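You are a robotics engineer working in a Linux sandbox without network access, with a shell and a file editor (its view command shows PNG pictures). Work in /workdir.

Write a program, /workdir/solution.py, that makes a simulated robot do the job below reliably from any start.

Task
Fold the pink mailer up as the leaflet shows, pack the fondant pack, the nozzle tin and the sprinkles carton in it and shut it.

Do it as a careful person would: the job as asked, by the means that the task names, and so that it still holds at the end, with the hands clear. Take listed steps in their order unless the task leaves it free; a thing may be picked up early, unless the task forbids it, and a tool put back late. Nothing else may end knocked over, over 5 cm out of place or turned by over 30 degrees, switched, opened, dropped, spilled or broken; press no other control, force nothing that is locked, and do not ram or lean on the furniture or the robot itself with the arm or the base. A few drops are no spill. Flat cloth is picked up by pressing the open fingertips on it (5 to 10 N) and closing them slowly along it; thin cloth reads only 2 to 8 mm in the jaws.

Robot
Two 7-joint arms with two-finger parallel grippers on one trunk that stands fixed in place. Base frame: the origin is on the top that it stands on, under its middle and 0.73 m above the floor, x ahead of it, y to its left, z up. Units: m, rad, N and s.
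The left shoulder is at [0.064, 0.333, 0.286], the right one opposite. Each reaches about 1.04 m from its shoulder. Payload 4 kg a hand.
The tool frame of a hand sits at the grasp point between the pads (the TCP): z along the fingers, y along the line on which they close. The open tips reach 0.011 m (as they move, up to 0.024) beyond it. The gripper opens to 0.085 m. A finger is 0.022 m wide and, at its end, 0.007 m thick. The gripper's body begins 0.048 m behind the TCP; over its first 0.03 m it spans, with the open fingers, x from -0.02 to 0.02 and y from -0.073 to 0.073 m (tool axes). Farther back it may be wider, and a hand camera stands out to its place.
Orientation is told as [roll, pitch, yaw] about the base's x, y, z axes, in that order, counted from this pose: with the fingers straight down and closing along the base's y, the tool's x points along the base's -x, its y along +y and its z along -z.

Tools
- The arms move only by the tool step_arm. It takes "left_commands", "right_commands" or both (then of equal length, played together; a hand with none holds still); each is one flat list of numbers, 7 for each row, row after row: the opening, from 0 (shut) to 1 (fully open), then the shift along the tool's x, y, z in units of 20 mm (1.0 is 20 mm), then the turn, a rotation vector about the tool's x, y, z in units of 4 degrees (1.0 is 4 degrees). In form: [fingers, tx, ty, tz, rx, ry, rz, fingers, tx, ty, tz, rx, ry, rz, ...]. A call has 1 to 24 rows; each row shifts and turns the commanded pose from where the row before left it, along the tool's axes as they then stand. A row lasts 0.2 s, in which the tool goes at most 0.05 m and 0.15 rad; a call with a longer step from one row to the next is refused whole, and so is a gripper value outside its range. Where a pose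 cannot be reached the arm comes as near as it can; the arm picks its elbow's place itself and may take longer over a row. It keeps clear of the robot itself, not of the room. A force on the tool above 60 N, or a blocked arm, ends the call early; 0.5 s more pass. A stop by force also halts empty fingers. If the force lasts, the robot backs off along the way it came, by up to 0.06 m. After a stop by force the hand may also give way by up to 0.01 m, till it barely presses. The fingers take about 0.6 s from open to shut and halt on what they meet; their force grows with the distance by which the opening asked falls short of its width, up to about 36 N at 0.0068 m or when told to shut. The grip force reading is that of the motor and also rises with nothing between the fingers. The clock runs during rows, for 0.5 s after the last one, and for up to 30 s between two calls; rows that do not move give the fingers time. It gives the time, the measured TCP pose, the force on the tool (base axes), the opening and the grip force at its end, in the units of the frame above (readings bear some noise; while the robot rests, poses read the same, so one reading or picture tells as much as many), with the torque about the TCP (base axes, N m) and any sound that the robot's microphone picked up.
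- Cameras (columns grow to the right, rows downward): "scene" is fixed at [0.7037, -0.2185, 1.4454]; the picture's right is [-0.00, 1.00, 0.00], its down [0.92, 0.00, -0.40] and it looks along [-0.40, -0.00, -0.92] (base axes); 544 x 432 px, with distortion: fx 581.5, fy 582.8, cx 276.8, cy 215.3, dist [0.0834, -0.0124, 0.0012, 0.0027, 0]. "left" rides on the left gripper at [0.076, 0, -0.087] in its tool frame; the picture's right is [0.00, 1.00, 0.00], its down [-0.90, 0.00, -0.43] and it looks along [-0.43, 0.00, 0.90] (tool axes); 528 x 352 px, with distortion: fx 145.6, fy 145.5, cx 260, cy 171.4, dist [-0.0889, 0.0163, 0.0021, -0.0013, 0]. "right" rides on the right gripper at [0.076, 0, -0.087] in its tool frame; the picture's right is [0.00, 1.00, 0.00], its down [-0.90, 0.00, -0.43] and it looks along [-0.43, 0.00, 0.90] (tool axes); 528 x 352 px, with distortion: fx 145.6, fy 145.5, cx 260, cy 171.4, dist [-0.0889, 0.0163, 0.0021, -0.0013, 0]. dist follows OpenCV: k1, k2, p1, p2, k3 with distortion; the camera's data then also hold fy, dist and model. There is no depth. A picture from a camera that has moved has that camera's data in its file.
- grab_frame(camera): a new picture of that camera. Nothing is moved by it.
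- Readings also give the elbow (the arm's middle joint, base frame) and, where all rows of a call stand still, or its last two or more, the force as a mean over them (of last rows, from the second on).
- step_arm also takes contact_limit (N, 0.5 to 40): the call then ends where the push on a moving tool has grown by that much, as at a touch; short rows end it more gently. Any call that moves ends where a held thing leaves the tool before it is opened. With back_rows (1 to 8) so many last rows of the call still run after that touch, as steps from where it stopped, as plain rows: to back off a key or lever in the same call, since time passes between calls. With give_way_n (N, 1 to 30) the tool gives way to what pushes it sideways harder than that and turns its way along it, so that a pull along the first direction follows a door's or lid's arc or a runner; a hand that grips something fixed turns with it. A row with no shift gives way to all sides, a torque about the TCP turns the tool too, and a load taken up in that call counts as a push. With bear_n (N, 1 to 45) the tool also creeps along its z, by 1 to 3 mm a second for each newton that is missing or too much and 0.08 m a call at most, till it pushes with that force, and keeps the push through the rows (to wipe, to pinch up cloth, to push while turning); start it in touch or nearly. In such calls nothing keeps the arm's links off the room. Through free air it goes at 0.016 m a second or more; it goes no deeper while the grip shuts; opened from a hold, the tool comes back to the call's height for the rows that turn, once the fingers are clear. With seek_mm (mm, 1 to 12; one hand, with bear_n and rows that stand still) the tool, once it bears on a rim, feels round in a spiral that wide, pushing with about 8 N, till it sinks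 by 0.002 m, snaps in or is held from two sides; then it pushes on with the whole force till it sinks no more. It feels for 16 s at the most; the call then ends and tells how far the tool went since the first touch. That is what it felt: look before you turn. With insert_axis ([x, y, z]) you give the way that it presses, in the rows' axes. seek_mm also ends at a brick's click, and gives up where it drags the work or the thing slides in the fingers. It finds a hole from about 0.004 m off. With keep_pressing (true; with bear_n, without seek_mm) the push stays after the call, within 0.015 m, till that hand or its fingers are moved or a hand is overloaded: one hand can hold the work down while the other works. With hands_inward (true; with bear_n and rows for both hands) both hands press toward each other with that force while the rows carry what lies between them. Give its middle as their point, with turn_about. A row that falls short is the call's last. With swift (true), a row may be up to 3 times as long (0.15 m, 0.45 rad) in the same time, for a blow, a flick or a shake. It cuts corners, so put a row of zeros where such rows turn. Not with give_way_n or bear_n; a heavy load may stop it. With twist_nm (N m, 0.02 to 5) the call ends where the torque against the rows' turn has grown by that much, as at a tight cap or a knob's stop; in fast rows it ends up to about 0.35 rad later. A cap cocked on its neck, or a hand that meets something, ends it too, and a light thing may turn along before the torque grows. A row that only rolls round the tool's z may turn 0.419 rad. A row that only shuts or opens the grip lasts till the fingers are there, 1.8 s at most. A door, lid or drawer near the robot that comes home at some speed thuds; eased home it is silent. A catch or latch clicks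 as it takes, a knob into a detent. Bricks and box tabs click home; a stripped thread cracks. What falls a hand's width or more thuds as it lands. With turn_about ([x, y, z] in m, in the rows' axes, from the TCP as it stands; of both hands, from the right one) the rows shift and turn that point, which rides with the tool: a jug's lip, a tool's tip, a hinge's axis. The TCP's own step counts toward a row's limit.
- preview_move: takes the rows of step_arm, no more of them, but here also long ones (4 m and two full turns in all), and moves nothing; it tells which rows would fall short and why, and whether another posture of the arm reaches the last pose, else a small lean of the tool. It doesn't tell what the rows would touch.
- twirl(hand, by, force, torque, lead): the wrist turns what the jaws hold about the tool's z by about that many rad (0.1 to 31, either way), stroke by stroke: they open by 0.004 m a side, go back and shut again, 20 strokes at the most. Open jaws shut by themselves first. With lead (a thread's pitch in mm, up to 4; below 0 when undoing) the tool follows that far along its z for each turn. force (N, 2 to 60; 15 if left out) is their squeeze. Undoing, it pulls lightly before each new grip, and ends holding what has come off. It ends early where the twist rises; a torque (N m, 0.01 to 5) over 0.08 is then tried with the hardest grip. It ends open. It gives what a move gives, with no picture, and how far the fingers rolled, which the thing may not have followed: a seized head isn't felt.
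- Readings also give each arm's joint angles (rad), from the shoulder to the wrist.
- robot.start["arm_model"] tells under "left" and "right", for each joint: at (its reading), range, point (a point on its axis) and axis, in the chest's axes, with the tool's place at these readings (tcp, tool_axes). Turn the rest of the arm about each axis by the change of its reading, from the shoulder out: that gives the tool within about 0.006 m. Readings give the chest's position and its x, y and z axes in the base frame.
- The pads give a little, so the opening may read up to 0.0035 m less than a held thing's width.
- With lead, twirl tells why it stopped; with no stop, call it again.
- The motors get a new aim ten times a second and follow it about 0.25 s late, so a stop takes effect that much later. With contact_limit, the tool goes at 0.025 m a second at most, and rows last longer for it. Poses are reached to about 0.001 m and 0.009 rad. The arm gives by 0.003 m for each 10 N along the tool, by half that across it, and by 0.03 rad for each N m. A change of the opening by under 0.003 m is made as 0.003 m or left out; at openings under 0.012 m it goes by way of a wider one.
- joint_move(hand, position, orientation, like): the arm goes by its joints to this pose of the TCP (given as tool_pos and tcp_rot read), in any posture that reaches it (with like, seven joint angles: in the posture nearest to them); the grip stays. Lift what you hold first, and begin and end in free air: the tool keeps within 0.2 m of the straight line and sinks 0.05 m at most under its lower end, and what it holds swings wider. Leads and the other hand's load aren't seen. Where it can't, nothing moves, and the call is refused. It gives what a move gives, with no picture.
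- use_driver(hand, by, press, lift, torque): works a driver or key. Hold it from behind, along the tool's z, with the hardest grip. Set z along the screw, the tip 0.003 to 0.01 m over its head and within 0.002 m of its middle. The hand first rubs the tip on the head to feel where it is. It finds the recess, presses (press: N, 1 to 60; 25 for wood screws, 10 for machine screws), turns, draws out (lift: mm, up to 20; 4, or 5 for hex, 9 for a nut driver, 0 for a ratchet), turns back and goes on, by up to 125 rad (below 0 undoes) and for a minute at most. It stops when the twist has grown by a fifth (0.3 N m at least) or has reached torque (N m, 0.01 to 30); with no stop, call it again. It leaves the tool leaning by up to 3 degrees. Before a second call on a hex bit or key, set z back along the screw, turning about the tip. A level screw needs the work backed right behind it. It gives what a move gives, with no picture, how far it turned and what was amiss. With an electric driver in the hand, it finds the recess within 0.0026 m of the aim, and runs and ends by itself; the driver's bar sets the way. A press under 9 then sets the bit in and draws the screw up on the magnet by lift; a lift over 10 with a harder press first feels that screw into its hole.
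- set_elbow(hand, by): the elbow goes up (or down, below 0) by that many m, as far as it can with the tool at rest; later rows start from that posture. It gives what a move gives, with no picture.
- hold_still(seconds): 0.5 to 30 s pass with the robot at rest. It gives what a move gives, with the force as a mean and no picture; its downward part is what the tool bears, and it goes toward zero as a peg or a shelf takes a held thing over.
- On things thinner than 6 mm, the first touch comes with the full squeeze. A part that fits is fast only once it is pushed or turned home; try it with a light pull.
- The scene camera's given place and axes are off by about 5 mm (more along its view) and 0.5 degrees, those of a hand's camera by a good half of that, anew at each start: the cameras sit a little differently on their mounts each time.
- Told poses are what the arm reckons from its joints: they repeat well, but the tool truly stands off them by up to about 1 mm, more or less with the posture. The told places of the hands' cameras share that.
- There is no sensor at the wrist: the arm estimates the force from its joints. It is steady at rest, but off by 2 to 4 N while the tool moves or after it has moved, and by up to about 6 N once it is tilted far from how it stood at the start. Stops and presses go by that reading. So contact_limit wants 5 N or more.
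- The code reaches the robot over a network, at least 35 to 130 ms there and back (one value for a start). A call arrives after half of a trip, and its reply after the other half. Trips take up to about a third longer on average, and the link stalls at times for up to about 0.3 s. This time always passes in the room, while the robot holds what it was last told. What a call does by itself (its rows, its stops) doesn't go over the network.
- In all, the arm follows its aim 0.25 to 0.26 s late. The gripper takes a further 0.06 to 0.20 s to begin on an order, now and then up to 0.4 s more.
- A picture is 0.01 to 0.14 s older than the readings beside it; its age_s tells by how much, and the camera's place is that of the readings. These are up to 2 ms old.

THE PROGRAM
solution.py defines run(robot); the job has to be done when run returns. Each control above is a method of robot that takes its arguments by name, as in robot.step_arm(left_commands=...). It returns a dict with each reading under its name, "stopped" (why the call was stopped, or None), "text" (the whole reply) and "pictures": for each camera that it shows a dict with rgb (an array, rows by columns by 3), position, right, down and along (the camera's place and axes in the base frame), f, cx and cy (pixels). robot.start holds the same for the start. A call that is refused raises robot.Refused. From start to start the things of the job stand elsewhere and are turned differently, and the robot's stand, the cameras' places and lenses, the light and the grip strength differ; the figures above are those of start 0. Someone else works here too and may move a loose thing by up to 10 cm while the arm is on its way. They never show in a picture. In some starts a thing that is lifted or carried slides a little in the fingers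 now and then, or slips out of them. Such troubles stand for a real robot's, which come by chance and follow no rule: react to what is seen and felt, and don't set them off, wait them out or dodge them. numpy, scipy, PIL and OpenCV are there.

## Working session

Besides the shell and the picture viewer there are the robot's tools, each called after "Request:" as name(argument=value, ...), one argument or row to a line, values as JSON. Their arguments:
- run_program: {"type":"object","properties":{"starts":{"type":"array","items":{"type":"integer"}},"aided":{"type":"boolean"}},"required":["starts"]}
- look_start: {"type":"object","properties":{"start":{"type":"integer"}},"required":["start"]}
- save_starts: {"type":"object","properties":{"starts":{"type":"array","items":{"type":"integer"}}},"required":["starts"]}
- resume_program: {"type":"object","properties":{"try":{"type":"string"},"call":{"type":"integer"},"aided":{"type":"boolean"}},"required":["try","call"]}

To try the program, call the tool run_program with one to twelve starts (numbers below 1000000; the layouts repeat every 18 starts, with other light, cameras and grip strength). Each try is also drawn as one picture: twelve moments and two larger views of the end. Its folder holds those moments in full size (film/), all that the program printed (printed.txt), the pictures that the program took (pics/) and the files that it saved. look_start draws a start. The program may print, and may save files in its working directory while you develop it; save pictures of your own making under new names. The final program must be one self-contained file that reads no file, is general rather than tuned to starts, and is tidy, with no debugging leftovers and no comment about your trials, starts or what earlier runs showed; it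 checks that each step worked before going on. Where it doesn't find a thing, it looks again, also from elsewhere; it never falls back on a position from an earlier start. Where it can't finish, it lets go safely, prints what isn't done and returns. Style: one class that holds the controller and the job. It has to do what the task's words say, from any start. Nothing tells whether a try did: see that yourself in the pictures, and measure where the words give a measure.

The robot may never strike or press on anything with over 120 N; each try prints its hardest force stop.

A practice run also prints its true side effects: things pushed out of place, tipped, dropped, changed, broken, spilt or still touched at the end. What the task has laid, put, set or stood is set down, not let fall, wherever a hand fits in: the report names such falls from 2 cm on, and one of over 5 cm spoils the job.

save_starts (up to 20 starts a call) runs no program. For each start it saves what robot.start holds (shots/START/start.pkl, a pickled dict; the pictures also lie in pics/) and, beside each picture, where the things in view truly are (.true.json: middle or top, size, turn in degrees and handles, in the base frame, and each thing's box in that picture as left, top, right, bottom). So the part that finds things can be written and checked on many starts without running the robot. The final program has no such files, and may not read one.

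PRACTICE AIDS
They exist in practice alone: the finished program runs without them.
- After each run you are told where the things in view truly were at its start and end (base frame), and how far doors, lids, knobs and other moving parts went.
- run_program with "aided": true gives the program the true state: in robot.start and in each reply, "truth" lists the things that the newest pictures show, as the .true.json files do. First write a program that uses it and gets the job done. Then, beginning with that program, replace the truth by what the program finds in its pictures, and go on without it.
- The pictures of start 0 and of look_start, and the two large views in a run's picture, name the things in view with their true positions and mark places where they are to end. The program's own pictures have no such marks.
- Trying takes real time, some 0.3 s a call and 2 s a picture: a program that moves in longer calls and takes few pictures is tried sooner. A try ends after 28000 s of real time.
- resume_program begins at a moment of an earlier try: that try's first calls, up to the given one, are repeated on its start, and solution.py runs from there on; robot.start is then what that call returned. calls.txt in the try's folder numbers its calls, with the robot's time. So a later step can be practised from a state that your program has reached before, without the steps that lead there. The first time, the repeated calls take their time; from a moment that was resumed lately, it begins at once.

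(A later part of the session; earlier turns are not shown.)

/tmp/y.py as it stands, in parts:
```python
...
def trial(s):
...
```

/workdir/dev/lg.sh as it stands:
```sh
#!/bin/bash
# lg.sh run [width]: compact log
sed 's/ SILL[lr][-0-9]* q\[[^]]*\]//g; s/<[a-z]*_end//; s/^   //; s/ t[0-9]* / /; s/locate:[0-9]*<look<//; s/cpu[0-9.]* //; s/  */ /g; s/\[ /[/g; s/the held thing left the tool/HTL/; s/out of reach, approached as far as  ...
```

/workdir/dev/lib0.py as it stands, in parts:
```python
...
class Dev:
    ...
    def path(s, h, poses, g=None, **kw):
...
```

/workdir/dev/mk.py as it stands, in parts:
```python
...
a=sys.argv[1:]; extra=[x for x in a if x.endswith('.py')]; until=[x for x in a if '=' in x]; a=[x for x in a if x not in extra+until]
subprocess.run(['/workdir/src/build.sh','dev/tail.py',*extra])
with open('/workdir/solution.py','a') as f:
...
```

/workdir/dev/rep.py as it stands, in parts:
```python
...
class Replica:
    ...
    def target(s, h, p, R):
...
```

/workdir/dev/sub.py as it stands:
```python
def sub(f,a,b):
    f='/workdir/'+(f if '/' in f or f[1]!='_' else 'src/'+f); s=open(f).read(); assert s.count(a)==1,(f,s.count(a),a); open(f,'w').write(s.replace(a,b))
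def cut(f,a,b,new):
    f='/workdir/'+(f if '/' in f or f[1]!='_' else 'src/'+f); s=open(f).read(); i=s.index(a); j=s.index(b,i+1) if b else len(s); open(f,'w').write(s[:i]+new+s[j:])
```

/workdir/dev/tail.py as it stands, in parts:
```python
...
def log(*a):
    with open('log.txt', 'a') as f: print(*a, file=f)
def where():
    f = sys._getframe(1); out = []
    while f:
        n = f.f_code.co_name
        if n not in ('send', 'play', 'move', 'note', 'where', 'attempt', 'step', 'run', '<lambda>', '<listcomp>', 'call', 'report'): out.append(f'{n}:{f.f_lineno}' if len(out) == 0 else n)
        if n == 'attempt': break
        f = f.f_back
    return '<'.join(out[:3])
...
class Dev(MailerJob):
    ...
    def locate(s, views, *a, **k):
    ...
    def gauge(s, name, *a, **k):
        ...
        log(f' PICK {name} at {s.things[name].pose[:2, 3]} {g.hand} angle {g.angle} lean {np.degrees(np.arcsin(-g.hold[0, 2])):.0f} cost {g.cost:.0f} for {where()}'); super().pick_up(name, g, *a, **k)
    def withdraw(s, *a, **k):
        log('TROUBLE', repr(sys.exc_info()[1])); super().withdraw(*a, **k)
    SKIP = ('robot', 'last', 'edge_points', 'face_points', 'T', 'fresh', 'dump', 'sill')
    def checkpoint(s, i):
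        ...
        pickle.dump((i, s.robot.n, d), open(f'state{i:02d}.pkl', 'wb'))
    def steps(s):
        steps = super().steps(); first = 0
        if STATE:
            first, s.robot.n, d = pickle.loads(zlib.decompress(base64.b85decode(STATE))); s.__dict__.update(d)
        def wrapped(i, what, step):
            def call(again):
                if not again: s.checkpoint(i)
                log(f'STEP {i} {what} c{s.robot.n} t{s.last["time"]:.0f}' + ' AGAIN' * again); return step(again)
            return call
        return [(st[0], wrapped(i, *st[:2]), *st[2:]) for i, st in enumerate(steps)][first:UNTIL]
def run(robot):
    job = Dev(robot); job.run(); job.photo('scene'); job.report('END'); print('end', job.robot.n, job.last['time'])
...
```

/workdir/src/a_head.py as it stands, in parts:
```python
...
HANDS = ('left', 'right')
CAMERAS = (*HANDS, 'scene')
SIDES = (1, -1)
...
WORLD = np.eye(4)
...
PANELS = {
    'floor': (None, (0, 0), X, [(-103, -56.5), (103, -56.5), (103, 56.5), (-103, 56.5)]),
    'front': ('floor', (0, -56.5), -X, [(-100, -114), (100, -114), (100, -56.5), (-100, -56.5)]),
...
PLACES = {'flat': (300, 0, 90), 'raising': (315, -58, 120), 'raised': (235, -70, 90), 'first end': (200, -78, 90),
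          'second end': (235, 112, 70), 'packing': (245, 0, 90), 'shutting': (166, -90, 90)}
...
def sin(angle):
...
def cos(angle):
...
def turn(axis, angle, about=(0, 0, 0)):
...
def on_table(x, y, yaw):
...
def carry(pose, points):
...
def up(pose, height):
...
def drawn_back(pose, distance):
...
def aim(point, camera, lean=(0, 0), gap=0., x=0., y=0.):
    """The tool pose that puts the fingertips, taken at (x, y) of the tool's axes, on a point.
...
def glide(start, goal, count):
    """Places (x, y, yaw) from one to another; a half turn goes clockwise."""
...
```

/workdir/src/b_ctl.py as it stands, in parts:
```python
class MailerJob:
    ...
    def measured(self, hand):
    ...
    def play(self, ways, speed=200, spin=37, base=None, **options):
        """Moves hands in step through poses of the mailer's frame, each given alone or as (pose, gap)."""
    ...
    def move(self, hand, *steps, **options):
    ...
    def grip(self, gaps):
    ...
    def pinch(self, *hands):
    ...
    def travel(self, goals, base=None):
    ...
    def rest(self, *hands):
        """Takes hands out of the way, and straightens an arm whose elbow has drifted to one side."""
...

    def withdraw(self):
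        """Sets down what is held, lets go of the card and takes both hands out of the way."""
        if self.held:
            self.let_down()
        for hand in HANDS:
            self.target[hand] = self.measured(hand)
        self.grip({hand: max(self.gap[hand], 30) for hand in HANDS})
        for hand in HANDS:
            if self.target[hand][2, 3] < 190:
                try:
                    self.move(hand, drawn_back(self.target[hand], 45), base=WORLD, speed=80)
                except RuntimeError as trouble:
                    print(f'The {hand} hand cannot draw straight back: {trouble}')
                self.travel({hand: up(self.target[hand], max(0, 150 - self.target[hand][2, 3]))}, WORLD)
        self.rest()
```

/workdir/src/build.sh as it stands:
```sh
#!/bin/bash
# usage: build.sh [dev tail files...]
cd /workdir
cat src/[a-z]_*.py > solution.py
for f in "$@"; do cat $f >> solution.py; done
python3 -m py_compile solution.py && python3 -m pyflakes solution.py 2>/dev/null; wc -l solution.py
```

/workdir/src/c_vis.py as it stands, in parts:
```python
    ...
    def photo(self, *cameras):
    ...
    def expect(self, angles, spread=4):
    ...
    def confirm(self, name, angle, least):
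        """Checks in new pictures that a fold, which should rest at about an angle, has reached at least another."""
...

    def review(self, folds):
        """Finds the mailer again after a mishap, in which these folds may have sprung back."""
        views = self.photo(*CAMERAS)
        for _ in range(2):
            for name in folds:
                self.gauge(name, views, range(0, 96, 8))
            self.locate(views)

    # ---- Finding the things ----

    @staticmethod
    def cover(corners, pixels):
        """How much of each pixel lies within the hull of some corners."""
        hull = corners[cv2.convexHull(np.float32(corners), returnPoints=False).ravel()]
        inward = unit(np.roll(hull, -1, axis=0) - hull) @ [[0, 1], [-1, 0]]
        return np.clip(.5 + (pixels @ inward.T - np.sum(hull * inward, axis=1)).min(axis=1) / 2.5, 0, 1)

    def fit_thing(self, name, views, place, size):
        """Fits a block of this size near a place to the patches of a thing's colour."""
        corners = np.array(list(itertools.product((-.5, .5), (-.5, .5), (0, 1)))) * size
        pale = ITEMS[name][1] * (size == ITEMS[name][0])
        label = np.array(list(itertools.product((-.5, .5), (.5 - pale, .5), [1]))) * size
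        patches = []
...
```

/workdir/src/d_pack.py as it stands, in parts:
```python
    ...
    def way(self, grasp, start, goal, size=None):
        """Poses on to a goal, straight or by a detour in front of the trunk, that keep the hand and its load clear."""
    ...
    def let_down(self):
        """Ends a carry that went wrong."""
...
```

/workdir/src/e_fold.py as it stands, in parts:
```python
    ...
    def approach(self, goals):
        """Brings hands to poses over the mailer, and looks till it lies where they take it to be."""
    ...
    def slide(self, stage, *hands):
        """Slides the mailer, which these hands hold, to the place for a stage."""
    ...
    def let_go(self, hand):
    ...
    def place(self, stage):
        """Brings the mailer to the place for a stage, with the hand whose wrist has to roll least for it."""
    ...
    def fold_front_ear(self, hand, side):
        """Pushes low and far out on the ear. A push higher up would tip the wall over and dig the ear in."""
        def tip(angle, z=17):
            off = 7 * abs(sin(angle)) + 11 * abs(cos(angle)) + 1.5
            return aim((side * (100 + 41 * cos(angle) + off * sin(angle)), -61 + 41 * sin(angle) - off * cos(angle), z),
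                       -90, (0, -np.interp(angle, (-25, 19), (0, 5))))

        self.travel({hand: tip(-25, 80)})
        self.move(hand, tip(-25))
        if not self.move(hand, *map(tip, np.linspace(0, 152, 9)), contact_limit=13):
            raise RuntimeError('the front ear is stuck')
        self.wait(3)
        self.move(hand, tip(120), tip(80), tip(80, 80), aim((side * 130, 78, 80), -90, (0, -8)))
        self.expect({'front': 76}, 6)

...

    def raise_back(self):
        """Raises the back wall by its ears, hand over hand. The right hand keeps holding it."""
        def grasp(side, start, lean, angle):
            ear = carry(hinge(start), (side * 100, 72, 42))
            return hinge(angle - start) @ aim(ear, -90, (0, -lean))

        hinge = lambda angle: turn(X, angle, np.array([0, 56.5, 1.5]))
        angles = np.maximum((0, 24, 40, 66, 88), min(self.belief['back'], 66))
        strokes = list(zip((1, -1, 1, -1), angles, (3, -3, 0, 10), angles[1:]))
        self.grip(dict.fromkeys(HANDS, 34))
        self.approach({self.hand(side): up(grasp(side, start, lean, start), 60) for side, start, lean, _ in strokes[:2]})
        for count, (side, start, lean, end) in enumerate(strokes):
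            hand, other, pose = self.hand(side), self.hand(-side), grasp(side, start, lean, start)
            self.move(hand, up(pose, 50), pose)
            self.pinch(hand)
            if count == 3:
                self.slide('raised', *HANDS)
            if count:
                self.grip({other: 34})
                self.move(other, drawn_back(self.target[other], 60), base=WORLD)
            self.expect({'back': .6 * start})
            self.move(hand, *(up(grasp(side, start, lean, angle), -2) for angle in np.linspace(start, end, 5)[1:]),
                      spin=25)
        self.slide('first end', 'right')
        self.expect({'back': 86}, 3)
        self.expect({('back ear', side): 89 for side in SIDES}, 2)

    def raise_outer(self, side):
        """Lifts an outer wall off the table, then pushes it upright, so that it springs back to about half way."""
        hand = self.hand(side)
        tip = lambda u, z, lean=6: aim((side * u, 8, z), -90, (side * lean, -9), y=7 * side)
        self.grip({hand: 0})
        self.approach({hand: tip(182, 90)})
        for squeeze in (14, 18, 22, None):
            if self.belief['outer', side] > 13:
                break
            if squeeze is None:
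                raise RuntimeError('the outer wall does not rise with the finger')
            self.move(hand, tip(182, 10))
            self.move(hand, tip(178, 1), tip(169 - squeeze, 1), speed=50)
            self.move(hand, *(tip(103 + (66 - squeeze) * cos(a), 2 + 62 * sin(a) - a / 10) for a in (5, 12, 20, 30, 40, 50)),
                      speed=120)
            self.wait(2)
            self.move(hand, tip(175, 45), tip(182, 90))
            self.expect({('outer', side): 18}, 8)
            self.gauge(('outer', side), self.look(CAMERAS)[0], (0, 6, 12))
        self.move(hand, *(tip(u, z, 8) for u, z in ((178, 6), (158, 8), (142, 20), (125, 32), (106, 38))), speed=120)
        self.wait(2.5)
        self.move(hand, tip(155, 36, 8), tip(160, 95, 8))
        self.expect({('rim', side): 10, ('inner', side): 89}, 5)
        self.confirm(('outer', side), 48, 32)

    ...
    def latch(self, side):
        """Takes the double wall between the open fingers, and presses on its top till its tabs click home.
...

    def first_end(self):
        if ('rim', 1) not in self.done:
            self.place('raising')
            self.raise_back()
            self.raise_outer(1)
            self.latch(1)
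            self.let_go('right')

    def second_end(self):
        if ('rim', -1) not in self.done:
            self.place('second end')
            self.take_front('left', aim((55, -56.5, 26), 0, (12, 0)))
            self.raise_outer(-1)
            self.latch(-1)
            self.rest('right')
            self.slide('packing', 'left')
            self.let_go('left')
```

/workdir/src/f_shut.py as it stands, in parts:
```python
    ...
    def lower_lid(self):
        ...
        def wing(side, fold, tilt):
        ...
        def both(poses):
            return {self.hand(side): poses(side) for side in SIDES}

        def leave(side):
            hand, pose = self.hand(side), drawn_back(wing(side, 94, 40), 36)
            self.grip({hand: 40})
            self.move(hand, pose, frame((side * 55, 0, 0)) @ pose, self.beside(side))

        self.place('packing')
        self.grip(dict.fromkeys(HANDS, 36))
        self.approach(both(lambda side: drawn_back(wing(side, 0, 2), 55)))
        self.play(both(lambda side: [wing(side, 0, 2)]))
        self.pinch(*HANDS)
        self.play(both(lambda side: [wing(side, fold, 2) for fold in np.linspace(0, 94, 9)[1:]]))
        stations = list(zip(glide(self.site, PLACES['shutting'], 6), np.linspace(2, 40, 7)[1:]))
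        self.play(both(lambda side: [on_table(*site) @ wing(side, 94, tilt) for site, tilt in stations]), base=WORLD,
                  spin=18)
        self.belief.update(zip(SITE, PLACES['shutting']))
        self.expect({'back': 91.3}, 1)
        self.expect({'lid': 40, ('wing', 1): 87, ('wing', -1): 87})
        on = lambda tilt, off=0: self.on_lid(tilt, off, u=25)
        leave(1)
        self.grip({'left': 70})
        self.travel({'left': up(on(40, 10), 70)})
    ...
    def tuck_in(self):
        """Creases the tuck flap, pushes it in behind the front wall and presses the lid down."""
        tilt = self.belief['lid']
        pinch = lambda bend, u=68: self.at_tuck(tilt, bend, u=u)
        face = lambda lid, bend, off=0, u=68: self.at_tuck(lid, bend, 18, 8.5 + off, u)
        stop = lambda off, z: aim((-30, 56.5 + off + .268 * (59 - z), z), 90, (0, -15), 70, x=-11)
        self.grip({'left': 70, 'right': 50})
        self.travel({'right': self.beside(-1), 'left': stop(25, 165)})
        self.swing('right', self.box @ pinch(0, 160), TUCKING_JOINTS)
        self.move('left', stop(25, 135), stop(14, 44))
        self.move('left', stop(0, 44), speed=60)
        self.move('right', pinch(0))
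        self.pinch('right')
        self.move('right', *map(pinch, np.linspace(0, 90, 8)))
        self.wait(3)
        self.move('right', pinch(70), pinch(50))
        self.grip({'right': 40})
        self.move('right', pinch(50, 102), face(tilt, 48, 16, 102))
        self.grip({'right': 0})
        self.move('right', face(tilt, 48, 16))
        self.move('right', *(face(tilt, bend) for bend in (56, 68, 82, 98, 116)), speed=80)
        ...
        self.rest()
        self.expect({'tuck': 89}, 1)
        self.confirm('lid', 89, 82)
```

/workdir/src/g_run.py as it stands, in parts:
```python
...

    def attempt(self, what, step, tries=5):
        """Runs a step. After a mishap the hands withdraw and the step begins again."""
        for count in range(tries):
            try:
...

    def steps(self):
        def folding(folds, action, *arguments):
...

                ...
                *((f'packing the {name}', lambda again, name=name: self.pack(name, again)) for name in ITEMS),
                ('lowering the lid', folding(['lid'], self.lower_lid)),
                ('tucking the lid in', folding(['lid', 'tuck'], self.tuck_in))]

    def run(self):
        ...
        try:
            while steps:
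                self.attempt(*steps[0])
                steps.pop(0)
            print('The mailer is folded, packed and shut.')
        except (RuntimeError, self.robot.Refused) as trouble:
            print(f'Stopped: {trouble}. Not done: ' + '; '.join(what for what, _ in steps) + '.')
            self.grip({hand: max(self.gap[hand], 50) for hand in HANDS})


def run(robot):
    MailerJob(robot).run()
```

```bash
cd /workdir; dev/lg.sh 071_start47 200 | sed -n '13,80p' | grep -v grip | cut -c1-150 | head -42
```

```text
c202 travel:313<approach |L [100 72 103] g33 F[0 0 0] |R [-100 54 107] g34 F[0 0 0] 
 LOOK approach lr d0.4 m0.009 v62 at[314.2 -58.1 120. ] err[0.2 -0.1 0.1] front=81/83 frea-=88/88 baea-=85/87 in-=88/90
c205 raise_back:1196 |L [100 72 43] g33 F[1 0 2] floor[0 0 2] frea+=85 baea+=85 ri+=9 in+=88 frea-=88 baea-=85 in-=88 
c210 raise_back:1204 |L [99 54 44] g3 F[-1 1 6] |R [-100 53 107] g34 F[0 0 0] floor[-1 -4 2] back=19 baea+=90 
c214 raise_back:1196 |L [99 54 44] g3 F[-1 1 6] |R [-99 53 46] g34 F[0 0 0] floor[-1 -4 2] ri-=8 
c220 raise_back:1202 |L [100 26 97] g34 F[0 -1 1] floor[-1 -5 3] back=18 baea+=85 baea-=92 
c224 raise_back:1204 |L [100 26 97] g34 F[-1 0 1] |R [-100 41 45] g3 F[-1 1 10] floor[-1 -6 2] back=33 
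c228 raise_back:1196 |L [100 42 43] g34 F[0 1 1] |R [-100 41 45] g3 F[-1 1 10] floor[-1 -6 2] 
c234 raise_back:1202 |L [100 42 43] g3 F[0 2 3] |R [-100 28 101] g34 F[0 -1 1] floor[0 -7 2] baea+=90 baea-=86 
c238 raise_back:1204 |L [99 25 35] g3 F[1 0 16] floor[-1 -7 2] back=57 
c242 raise_back:1196 |L [99 25 35] g3 F[1 0 16] |R [-100 25 34] g34 F[0 0 1] floor[-1 -7 2] 
c247 slide:1106<raise_back |L [126 44 35] g3 F[-2 -4 13] |R [-46 146 33] g3 F[-2 0 4] floor[23 68 2] baea-=92 
c252 raise_back:1202 |L [100 -2 85] g34 F[0 0 1] floor[-2 -9 2] baea+=85 
c256 raise_back:1204 |R [-100 15 21] g3 F[-1 -2 12] floor[-1 -9 2] 
c260 slide:1106<raise_back |R [-106 48 20] g3 F[2 -4 12] floor[-6 26 2] back=81 baea-=90 
c265 travel:313<approach |L [189 7 89] g0 F[1 1 1] |R [-98 14 20] g3 F[1 -4 10] 
 LOOK approach lr d0.3 m0.006 v64 at[207.8 -74.9 89.1] err[-0.2 1.1 -0.3] back=81/80 baea+=85/89 in+=88/88 frea-=88/84 baea-=90/89 ri-=8/7
c268 travel:313<approach |L [189 8 89] g0 F[-1 1 0] |R [-102 20 20] g3 F[1 -4 10] 
 LOOK approach lr d0.3 m0.008 v66 at[207.7 -74.7 89.1] err[-0.3 1.3 -0.3]
c271 raise_outer:1221 |L [188 8 9] g0 F[0 -1 2] |R [-102 20 20] g3 F[2 -3 10] 
c272 raise_outer:1222 |L [169 8 2] g0 F[11 -1 12] |R [-105 23 19] g3 F[-3 0 8] 
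c273 raise_outer:1223 |L [148 8 45] g0 F[9 -1 8] |R [-105 24 19] g3 F[-6 0 8] 
c274 wait:268<raise_outer |L [147 8 45] g0 F[7 -1 6] |R [-105 24 19] g3 F[-6 0 8] 
c275 raise_outer:1226 |L [189 7 89] g0 F[0 -1 0] |R [-104 23 19] g3 F[-2 0 8] 
 LOOK raise_outer lrs d0.3 m0.006 v69 at[207.9 -80.1 87.2] err[-0.1 0.9 -0.3] ou+=19/19 in+=89/90 frea-=92/84 baea-=93/89
 GAUGE ou+ 19
c279 raise_outer:1229 |L [113 8 36] g0 F[1 0 2] |R [-100 21 19] g3 F[-3 0 8] 
c280 wait:268<raise_outer |R [-100 21 19] g3 F[-3 0 7] 
c281 raise_outer:1231 |L [167 7 94] g0 F[0 1 1] |R [-100 20 19] g3 F[-2 0 7] 
 LOOK confirm lrs d0.4 m0.007 v72 at[211.3 -82.9 84.9] err[0.3 1.1 -0.5] back=82/83 frea+=89/85 ou+=47/47 frea-=96/84 baea-=96/89 ri-=8/9 in-=88/88
 GAUGE ou+ 47
c286 latch:1265 |L [114 8 45] g85 F[1 0 1] |R [-98 20 19] g3 F[-1 0 8] 
c287 raise_elbow:279<latch |R [-97 20 19] g3 F[-1 0 7] ['left hand OOR: row 1']
c288 latch:1267 |L [64 7 64] g85 F[1 -1 -1] |R [-97 20 19] g3 F[-2 0 7] 
c289 latch:1268 |L [88 7 36] g31 F[0 -1 2] |R [-98 20 19] g3 F[-3 0 6] 
c290 latch:1270 |L [89 20 40] g31 F[0 0 2] |R [-97 20 19] g3 F[-2 0 6] 
c291 latch:1272 |L [89 28 42] g32 F[1 -1 4] |R [-97 20 19] g3 F[-3 0 6] 
c292 press_rim:1241<latch |L [93 29 31] g31 F[-2 -2 16] |R [-97 20 19] g3 F[-1 0 6] 
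c293 press_rim:1243<latch |L [94 29 31] g31 F[-2 -2 16] |R [-97 20 19] g3 F[-1 0 6] 
c294 press_rim:1247<latch |L [93 28 30] g31 F[-1 -1 21] |R [-97 20 19] g3 F[-1 0 6] 
c295 press_rim:1243<latch |L [106 28 28] g32 F[-10 0 16] |R [-95 19 19] g3 F[1 -1 7] 
c296 press_rim:1247<latch |L [106 28 27] g32 F[-10 0 21] |R [-95 19 19] g3 F[1 -1 7] 
```

```bash
cd /workdir
python3 - <<'E'
import sys; sys.path.insert(0,'dev')
from sub import *
cut('e_fold.py','    def raise_back(self):','    def raise_outer(','''    def raise_back(self):
        """Raises the back wall by its ears, hand over hand. The right hand keeps holding it.

        The fingertips take an ear at its upper front corner and press, so that it follows even if it pivots in them.
        """
        def hinge(angle):
            return turn(X, angle, np.array([0, 56.5, 1.5]))

        def grasp(side, start, lean):
            return aim(carry(hinge(start), (side * 100, 72, 42)), -90, (0, -lean))

        def stroke(side, start, lean, end, stage=None):
            hand, other, pose = self.hand(side), self.hand(-side), grasp(side, start, lean)
            self.move(hand, up(pose, 50), pose)
            self.pinch(hand)
            if stage:
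                self.slide(stage, *HANDS)
            if not self.gap[other]:
                self.grip({other: 34})
                self.move(other, drawn_back(self.target[other], 60), base=WORLD)
            self.move(hand, *(up(hinge(angle) @ pose, -2) for angle in np.linspace(0, end - start, 5)[1:]), spin=25)

        angles = np.maximum((0, 24, 40, 66), min(self.belief['back'] - self.belief['floor'], 66))
        self.grip(dict.fromkeys(HANDS, 34))
        self.approach({'left': up(grasp(1, angles[0], 3), 60), 'right': up(grasp(-1, angles[1], -3), 60)})
        for side, start, lean, end in zip((1, -1, 1), angles, (3, -3, 0), angles[1:]):
            stroke(side, start, lean, end)
        self.expect({'floor': 0}, .1)
        self.confirm('back', 62, 46)
        stroke(-1, self.belief['back'], self.belief['back'] - 54, 88, 'raised')
        self.slide('first end', 'right')
        self.expect({'back': 85}, 3)
        self.expect({('back ear', side): 89 for side in SIDES}, 2)

''')
cut('e_fold.py','    def first_end(self):','    def second_end(','''    def roll_in(self, side):
        """Rolls a side wall over the ears and locks it. The other hand keeps its hold, whatever happens."""
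        def step(again):
            if again:
                self.review([('outer', side)])
            self.raise_outer(side)
            self.latch(side)

        self.attempt('rolling a side wall in', step, [self.hand(side)])

    def first_end(self):
        if ('rim', 1) not in self.done:
            if self.belief['floor'] < 8:
                self.place('raising')
            self.raise_back()
            self.roll_in(1)
            self.let_go('right')

''')
sub('e_fold.py','''            self.raise_outer(-1)
            self.latch(-1)
''','''            self.roll_in(-1)
''')
sub('e_fold.py','''            off = 7 * abs(sin(angle)) + 11 * abs(cos(angle)) + 1.5
            return aim((side * (100 + 41 * cos(angle) + off * sin(angle)), -61 + 41 * sin(angle) - off * cos(angle), z),
                       -90, (0, -np.interp(angle, (-25, 19), (0, 5))))
''','''            radius = np.interp(angle, (19, 57, 85, 114), (41, 37, 35, 41))
            u, v, _ = carry(turn(Z, angle), (radius, -7 * abs(sin(angle)) - 11 * abs(cos(angle)) - 1.5, 0))
            return aim((side * (100 + u), v - 61, z), -90, (0, -np.interp(angle, (-25, 19), (0, 5))))
''')
sub('e_fold.py','contact_limit=13','contact_limit=20')
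sub('a_head.py',"'floor': (None, (0, 0), X,","'floor': (None, (0, 56.5), -X,")
cut('c_vis.py','    def review(self, folds):','    # ---- Finding the things','''    def review(self, folds):
        """Finds the mailer again after a mishap, in which these folds may have sprung back.

        A blank whose back wall has sprung back may also have tipped over onto its lid.
        """
        views, before, trials = self.photo(*CAMERAS), (self.belief, self.expected), []
        guesses = [{}] + [{name: angle} for name in folds[:1] for angle in range(0, 96, 15)]
        if 'back' in folds:
            guesses = [{'floor': share * angle, 'back': angle} for angle in range(0, 70, 15) for share in (0, 1)]
        for guess in guesses:
            self.belief, self.expected = map(dict, before)
            self.expect(guess, 10)
            for _ in range(2):
                for name in folds:
                    self.gauge(name, views, range(0, 96, 8))
                error = self.locate(views)[1]
            trials.append((error, self.belief, self.expected))
            if error < .03:
                break
        _, self.belief, self.expected = min(trials, key=lambda trial: trial[0])

''')
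cut('b_ctl.py','    def withdraw(self):',None,'''    def withdraw(self, hands=HANDS):
        """Sets down what is held, lets go of the card and takes these hands out of the way."""
        if self.held:
            self.let_down()
        for hand in hands:
            self.target[hand] = self.measured(hand)
        self.grip({hand: max(self.gap[hand], 30) for hand in hands})
        for hand in hands:
            if self.target[hand][2, 3] < 190:
                try:
                    self.move(hand, drawn_back(self.target[hand], 45), base=WORLD, speed=80)
                except RuntimeError as trouble:
                    print(f'The {hand} hand cannot draw straight back: {trouble}.')
                self.travel({hand: up(self.target[hand], max(0, 150 - self.target[hand][2, 3]))}, WORLD)
        self.rest(*hands)

''')
cut('g_run.py','    def attempt(','    def steps(','''    def attempt(self, what, step, hands=HANDS):
        """Runs a step. After a mishap these hands withdraw and the step begins again."""
        for count in range(7):
            try:
                if count:
                    self.withdraw(hands)
                return step(count > 0)
            except (RuntimeError, self.robot.Refused) as trouble:
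                print(f'Trouble while {what}: {trouble}.')
        raise RuntimeError(f'{what} keeps failing')

''')
cut('g_run.py','        try:\n            while steps','def run(robot)','''        try:
            while steps:
                self.attempt(*steps[0])
                steps.pop(0)
            print('The mailer is folded, packed and shut.')
        except RuntimeError as trouble:
            print(f'Stopped: {trouble}. Not done: ' + '; '.join(what for what, _ in steps) + '.')
            try:
                self.withdraw()
            except (RuntimeError, self.robot.Refused) as trouble:
                print(f'The hands are open but could not move aside: {trouble}.')


''')
sub('dev/tail.py',"""    def withdraw(s, *a, **k):
        log('TROUBLE', repr(sys.exc_info()[1])); super().withdraw(*a, **k)
""","")
sub('dev/tail.py',"def where():","""_print = print
def print(*a, **k):
    _print(*a, **k)
    if not k and str(a[0]).startswith(('Trouble', 'Stopped', 'The ')): log('TROUBLE' if str(a[0]).startswith('Trouble') else 'SAY', *a)
def where():""")
E
tail -5 src/b_ctl.py | cat -A | tail -3; cd dev; python3 kin.py 5 2>&1 | tail -12
```

```text
                self.travel({hand: up(self.target[hand], max(0, 150 - self.target[hand][2, 3]))}, WORLD)$
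        self.rest(*hands)$
$
The mailer is folded, packed and shut.
5 sim 609s calls 286 pics 108 cpu 18
      begin<fold_front q7 right 175
      fold_front q7 right 173
      finish<fold_front q7 right 172
      finish<fold_front hands right -2
      fold_back_ear<crease_side hands left 1
      fold_back_ear<crease_side hands right 1
      stroke<raise_back sill right 12
      let_go<first_end sill right 13
      leave<lower_lid sill left 15
      leave<lower_lid sill right 15
```

```bash
cd /workdir; python3 - <<'E'
import sys; sys.path.insert(0,'dev')
from sub import *
sub('g_run.py','def attempt(self, what, step, hands=HANDS):','def attempt(self, what, step, hands=HANDS, tries=7):')
sub('g_run.py','range(7)','range(tries)')
sub('e_fold.py',"step, [self.hand(side)])","step, [self.hand(side)], 4)")
sub('g_run.py',"folding(['lid'], self.lower_lid)","folding(['lid', ('wing', 1), ('wing', -1)], self.lower_lid)")
cut('f_shut.py',"        self.place('packing')\n","        self.play(both(lambda side: [on_table(*site)","""        if self.belief['lid'] > 42:
            return
        self.place('packing')
        start, folds = max(2, self.belief['lid']), {side: self.belief['wing', side] for side in SIDES}
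        self.grip(dict.fromkeys(HANDS, 36))
        self.approach(both(lambda side: drawn_back(wing(side, folds[side], start), 55)))
        self.play(both(lambda side: [wing(side, folds[side], start)]))
        self.pinch(*HANDS)
        self.play(both(lambda side: [wing(side, fold, start) for fold in np.linspace(folds[side], 94, 9)[1:]]))
        stations = list(zip(glide(self.site, PLACES['shutting'], 6), np.linspace(start, 40, 7)[1:]))
""")
sub('f_shut.py',"""        tilt = self.belief['lid']
""","""        tilt, start = self.belief['lid'], min(self.belief['tuck'], 60)
""")
sub('f_shut.py',"""        self.move('right', pinch(0))
        self.pinch('right')
        self.move('right', *map(pinch, np.linspace(0, 90, 8)))
""","""        self.move('right', pinch(start, 125), pinch(start))
        self.pinch('right')
        self.move('right', *map(pinch, np.linspace(start, 90, 8)))
""")
sub('f_shut.py',"""        self.expect({'tuck': 89}, 1)
        self.confirm('lid', 89, 82)
""","""        self.expect({'tuck': 89}, 1)
        self.confirm('lid', 89, 82)
        self.confirm('tuck', 89, 72)
""")
E
cd dev; python3 kin.py 5 2>&1 | tail -11; cd ..; dev/mk.py
```

```text
5 sim 609s calls 286 pics 111 cpu 17
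      begin<fold_front q7 right 175
      fold_front q7 right 173
      finish<fold_front q7 right 172
      finish<fold_front hands right -2
      fold_back_ear<crease_side hands left 1
      fold_back_ear<crease_side hands right 1
      stroke<raise_back sill right 12
      let_go<first_end sill right 13
      leave<lower_lid sill left 15
      leave<lower_lid sill right 15
1603 solution.py
```

```bash
cd /workdir; python3 - <<'E'
import sys; sys.path.insert(0,'dev')
from sub import *
sub('f_shut.py',"""        self.grip({'left': 70, 'right': 50})
""","""        if tilt > 82 and self.belief['tuck'] > 72:
            return
        self.grip({'left': 70, 'right': 50})
""")
E
dev/mk.py
```

```text
1605 solution.py
```

Request:
run_program(
  starts=[44,55,56,57,58,59,61,63,64,67],
  aided=true,
)

```text
start 44: the program ran to its end; ended at 1121 s after 670 calls; force stops 0; side effects: none; picture: runs/072_start44/film.png
truly, at the start (base frame, m): pink mailer middle [0.166, -0.06, 0.002], turned 81.0 degrees; fondant pack middle [0.187, -0.383, 0.012], turned 0.0 degrees; pink mailer inside top [0.162, -0.059, 0.003], turned 81.0 degrees; nozzle tin middle [0.157, 0.322, 0.011], turned 93.0 degrees; sprinkles carton middle [0.091, 0.226, 0.013], turned 119.0 degrees; pink mailer left front ear middle [0.228, -0.197, 0.002], turned to -0.0 degrees (shut 90.0, open 0.0); pink mailer front wall middle [0.25, -0.074, 0.002], turned to 0.0 degrees (shut 90.0, open 0.0); pink mailer right front ear middle [0.269, 0.049, 0.002], turned to -0.0 degrees (shut 90.0, open 0.0); pink mailer right inner wall middle [0.198, 0.134, 0.002], turned to 0.0 degrees (shut 90.0, open 0.0)
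truly, at the end (base frame, m): pink mailer middle [0.191, -0.106, 0.002], turned 77.0 degrees; fondant pack middle [0.174, -0.168, 0.015], turned -13.0 degrees; pink mailer tuck flap middle [0.258, -0.122, 0.095], turned to 43.4 degrees (shut 90.0, open 0.0); pink mailer left lid wing middle [0.174, -0.197, 0.063], turned to 88.2 degrees (shut 90.0, open 0.0); pink mailer left wall top middle [0.168, -0.203, 0.06], turned to 85.5 degrees (shut 90.0, open 0.0); pink mailer left outer wall middle [0.167, -0.207, 0.031], turned to 89.5 degrees (shut 90.0, open 0.0); pink mailer front wall middle [0.246, -0.119, 0.03], turned to 90.8 degrees (shut 90.0, open 0.0); pink mailer lid middle [0.186, -0.105, 0.082], turned to 65.0 degrees (shut 90.0, open 0.0); pink mailer right lid wing middle [0.217, -0.017, 0.063], turned to 88.1 degrees (shut 90.0, open 0.0); pink mailer right wall top middle [0.214, -0.008, 0.06], turned to 84.9 degrees (shut 90.0, open 0.0); pink mailer right outer wall middle [0.215, -0.005, 0.031], turned to 89.6 degrees (shut 90.0, open 0.0)
truly, parts that move: pink mailer left front ear turns from 90 (shut) to 0 (open) degrees: -0 at the start, -12.9 to 153.1 on the way, 89.5 at the end; pink mailer front wall turns from 90 (shut) to 0 (open) degrees: 0 at the start, 0 to 141 on the way, 90.8 at the end; pink mailer right front ear turns from 90 (shut) to 0 (open) degrees: -0 at the start, -12.9 to 151.5 on the way, 89.5 at the end; pink mailer right inner wall turns from 90 (shut) to 0 (open) degrees: 0 at the start, 0 to 154.4 on the way, 93.7 at the end; pink mailer right wall top turns from 90 (shut) to 0 (open) degrees: 0 at the start, 0 to 89.1 on the way, 84.9 at the end; pink mailer left outer wall turns from 90 (shut) to 0 (open) degrees: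 -0 at the start, -1 to 90.6 on the way, 89.5 at the end; pink mailer left wall top turns from 90 (shut) to 0 (open) degrees: 0 at the start, -0.1 to 88.4 on the way, 85.5 at the end; pink mailer left inner wall turns from 90 (shut) to 0 (open) degrees: 0 at the start, -0.2 to 155.1 on the way, 92.6 at the end
Trouble while creasing the ears and inner wall of an end: the front ear is stuck.
Trouble while rolling a side wall in: the outer wall does not rise with the finger.
Trouble while tucking the lid in: the fold lid rests at 66 degrees.
Trouble while tucking the lid in: out of reach, approached as far as the arm can: row 2 (row 2: the arm would meet the robot's body; short by 0.009 m and 0.122 rad).
Trouble while tucking the lid in: out of reach, approached as far as the arm can: row 2 (row 2: the arm would meet the robot's body; short by 0.008 m and 0.105 rad).
Trouble while tucking the lid in: out of reach, approached as far as the arm can: row 2 (row 2: the arm would meet the robot's body; short by 0.005 m and 0.07 rad).
Trouble while tucking the lid in: out of reach, approached as far as the arm can: row 3 (row 3: the arm would meet the robot's body; short by 0.009 m and 0.122 rad).
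Trouble while tucking the lid in: out of reach, approached as far as the arm can: row 3 (row 3: the arm would meet the robot's body; short by 0.009 m and 0.122 rad).
Trouble while tucking the lid in: out of reach, approached as far as the arm can: row 4 (row 4: the arm would meet the robot's body; short by 0.009 m and 0.105 rad).
Stopped: tucking the lid in keeps failing. Not done: tucking the lid in.
end 670 1120.7

start 55: the program ran to its end; ended at 843 s after 568 calls; force stops 0; side effects: none; picture: runs/072_start55/film.png
truly, at the start (base frame, m): pink mailer middle [0.18, -0.076, 0.002], turned 121.0 degrees; fondant pack middle [0.189, -0.457, 0.012], turned -60.0 degrees; pink mailer inside top [0.177, -0.078, 0.003], turned 121.0 degrees; nozzle tin middle [0.237, 0.309, 0.011], turned 133.0 degrees; sprinkles carton middle [0.215, 0.18, 0.013], turned 107.0 degrees; pink mailer front wall middle [0.253, -0.032, 0.002], turned to 0.0 degrees (shut 90.0, open 0.0); pink mailer right front ear middle [0.188, 0.075, 0.002], turned to -0.0 degrees (shut 90.0, open 0.0); pink mailer left front ear middle [0.317, -0.139, 0.002], turned to -0.0 degrees (shut 90.0, open 0.0); pink mailer left inner wall middle [0.281, -0.244, 0.002], turned to 0.0 degrees (shut 90.0, open 0.0); pink mailer right outer wall middle [0.112, 0.038, 0.002], turned to -0.0 degrees (shut 90.0, open 0.0); pink mailer right wall top middle [0.095, 0.066, 0.002], turned to 0.0 degrees (shut 90.0, open 0.0); pink mailer left wall top middle [0.265, -0.217, 0.002], turned to 0.0 degrees (shut 90.0, open 0.0); pink mailer left outer wall middle [0.248, -0.189, 0.002], turned to -0.0 degrees (shut 90.0, open 0.0); pink mailer right inner wall middle [0.079, 0.093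, 0.002], turned to 0.0 degrees (shut 90.0, open 0.0)
truly, at the end (base frame, m): pink mailer left wall top middle [0.166, -0.191, 0.06], turned to 85.7 degrees (shut 90.0, open 0.0); pink mailer left outer wall middle [0.166, -0.195, 0.031], turned to 89.5 degrees (shut 90.0, open 0.0); pink mailer left inner wall middle [0.166, -0.187, 0.032], turned to 93.7 degrees (shut 90.0, open 0.0); pink mailer front wall middle [0.226, -0.093, 0.03], turned to 89.1 degrees (shut 90.0, open 0.0); pink mailer lid middle [0.169, -0.091, 0.057], turned to 91.1 degrees (shut 90.0, open 0.0); pink mailer back wall middle [0.113, -0.089, 0.031], turned to 91.3 degrees (shut 90.0, open 0.0); pink mailer right wall top middle [0.172, 0.009, 0.06], turned to 76.3 degrees (shut 90.0, open 0.0); pink mailer right outer wall middle [0.172, 0.012, 0.031], turned to 89.7 degrees (shut 90.0, open 0.0); pink mailer right lid wing middle [0.171, 0.001, 0.036], turned to 88.9 degrees (shut 90.0, open 0.0)
truly, parts that move: pink mailer front wall turns from 90 (shut) to 0 (open) degrees: 0 at the start, 0 to 143.7 on the way, 89.1 at the end; pink mailer right front ear turns from 90 (shut) to 0 (open) degrees: -0 at the start, -20.1 to 148 on the way, 89.5 at the end; pink mailer left front ear turns from 90 (shut) to 0 (open) degrees: -0 at the start, -6.1 to 153.6 on the way, 89.5 at the end; pink mailer left inner wall turns from 90 (shut) to 0 (open) degrees: 0 at the start, 0 to 154.8 on the way, 93.7 at the end; pink mailer right outer wall turns from 90 (shut) to 0 (open) degrees: -0 at the start, -0.1 to 90.5 on the way, 89.7 at the end; pink mailer right wall top turns from 90 (shut) to 0 (open) degrees: 0 at the start, 0 to 80.3 on the way, 76.3 at the end; pink mailer left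 wall top turns from 90 (shut) to 0 (open) degrees: 0 at the start, 0 to 86 on the way, 85.7 at the end; pink mailer left outer wall turns from 90 (shut) to 0 (open) degrees: -0 at the start, -1.4 to 90.5 on the way, 89.5 at the end
Trouble while creasing the ears and inner wall of an end: the front ear is stuck.
Trouble while rolling a side wall in: the outer wall does not rise with the finger.
The mailer is folded, packed and shut.
end 568 840.6

start 56: the program ran to its end; ended at 870 s after 557 calls; force stops 0; side effects: none; picture: runs/072_start56/film.png
truly, at the start (base frame, m): pink mailer middle [0.237, -0.083, 0.002], turned 91.0 degrees; fondant pack middle [0.224, -0.478, 0.012], turned 23.0 degrees; pink mailer inside top [0.233, -0.083, 0.003], turned 91.0 degrees; nozzle tin middle [0.321, 0.142, 0.011], turned -121.0 degrees; sprinkles carton middle [0.111, 0.137, 0.013], turned -138.0 degrees; pink mailer right front ear middle [0.318, 0.044, 0.002], turned to -0.0 degrees (shut 90.0, open 0.0); pink mailer front wall middle [0.322, -0.081, 0.002], turned to 0.0 degrees (shut 90.0, open 0.0); pink mailer left front ear middle [0.324, -0.206, 0.002], turned to -0.0 degrees (shut 90.0, open 0.0); pink mailer left inner wall middle [0.242, -0.279, 0.002], turned to 0.0 degrees (shut 90.0, open 0.0); pink mailer right outer wall middle [0.234, 0.05, 0.002], turned to -0.0 degrees (shut 90.0, open 0.0); pink mailer right wall top middle [0.233, 0.082, 0.002], turned to 0.0 degrees (shut 90.0, open 0.0); pink mailer left wall top middle [0.241, -0.247, 0.002], turned to 0.0 degrees (shut 90.0, open 0.0); pink mailer right inner wall middle [0.233, 0.114, 0.002], turned to 0.0 degrees (shut 90.0, open 0.0); pink mailer left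 outer wall middle [0.24, -0.215, 0.002], turned to -0.0 degrees (shut 90.0, open 0.0)
truly, at the end (base frame, m): pink mailer left wall top middle [0.167, -0.19, 0.059], turned to 92.3 degrees (shut 90.0, open 0.0); pink mailer left outer wall middle [0.167, -0.194, 0.031], turned to 89.5 degrees (shut 90.0, open 0.0); pink mailer left lid wing middle [0.167, -0.183, 0.037], turned to 88.4 degrees (shut 90.0, open 0.0); pink mailer front wall middle [0.224, -0.09, 0.03], turned to 89.1 degrees (shut 90.0, open 0.0); pink mailer lid middle [0.167, -0.09, 0.058], turned to 90.4 degrees (shut 90.0, open 0.0); pink mailer back wall middle [0.111, -0.09, 0.031], turned to 91.3 degrees (shut 90.0, open 0.0); pink mailer right wall top middle [0.167, 0.01, 0.06], turned to 80.2 degrees (shut 90.0, open 0.0); pink mailer right outer wall middle [0.167, 0.013, 0.031], turned to 89.6 degrees (shut 90.0, open 0.0); pink mailer right inner wall middle [0.167, 0.006, 0.032], turned to 99.3 degrees (shut 90.0, open 0.0)
truly, parts that move: pink mailer right front ear turns from 90 (shut) to 0 (open) degrees: -0 at the start, -14.3 to 150.2 on the way, 89.5 at the end; pink mailer front wall turns from 90 (shut) to 0 (open) degrees: 0 at the start, 0 to 141.7 on the way, 89.1 at the end; pink mailer left front ear turns from 90 (shut) to 0 (open) degrees: -0 at the start, -0.5 to 152.8 on the way, 89.5 at the end; pink mailer left inner wall turns from 90 (shut) to 0 (open) degrees: 0 at the start, -0.1 to 154.4 on the way, 86.8 at the end; pink mailer right outer wall turns from 90 (shut) to 0 (open) degrees: -0 at the start, -0.1 to 90.5 on the way, 89.6 at the end; pink mailer right wall top turns from 90 (shut) to 0 (open) degrees: 0 at the start, 0 to 82.7 on the way,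 80.2 at the end; pink mailer left wall top turns from 90 (shut) to 0 (open) degrees: 0 at the start, -0.1 to 94.7 on the way, 92.3 at the end; pink mailer right inner wall turns from 90 (shut) to 0 (open) degrees: 0 at the start, 0 to 154.3 on the way, 99.3 at the end
Trouble while moving the sprinkles carton aside: the sprinkles carton is not where it was.
Trouble while creasing the ears and inner wall of an end: the front ear is stuck.
The mailer is folded, packed and shut.
end 557 867.9

start 57: the program ran to its end; ended at 839 s after 548 calls; force stops 1, the hardest at 60 N; side effects: none; picture: runs/072_start57/film.png
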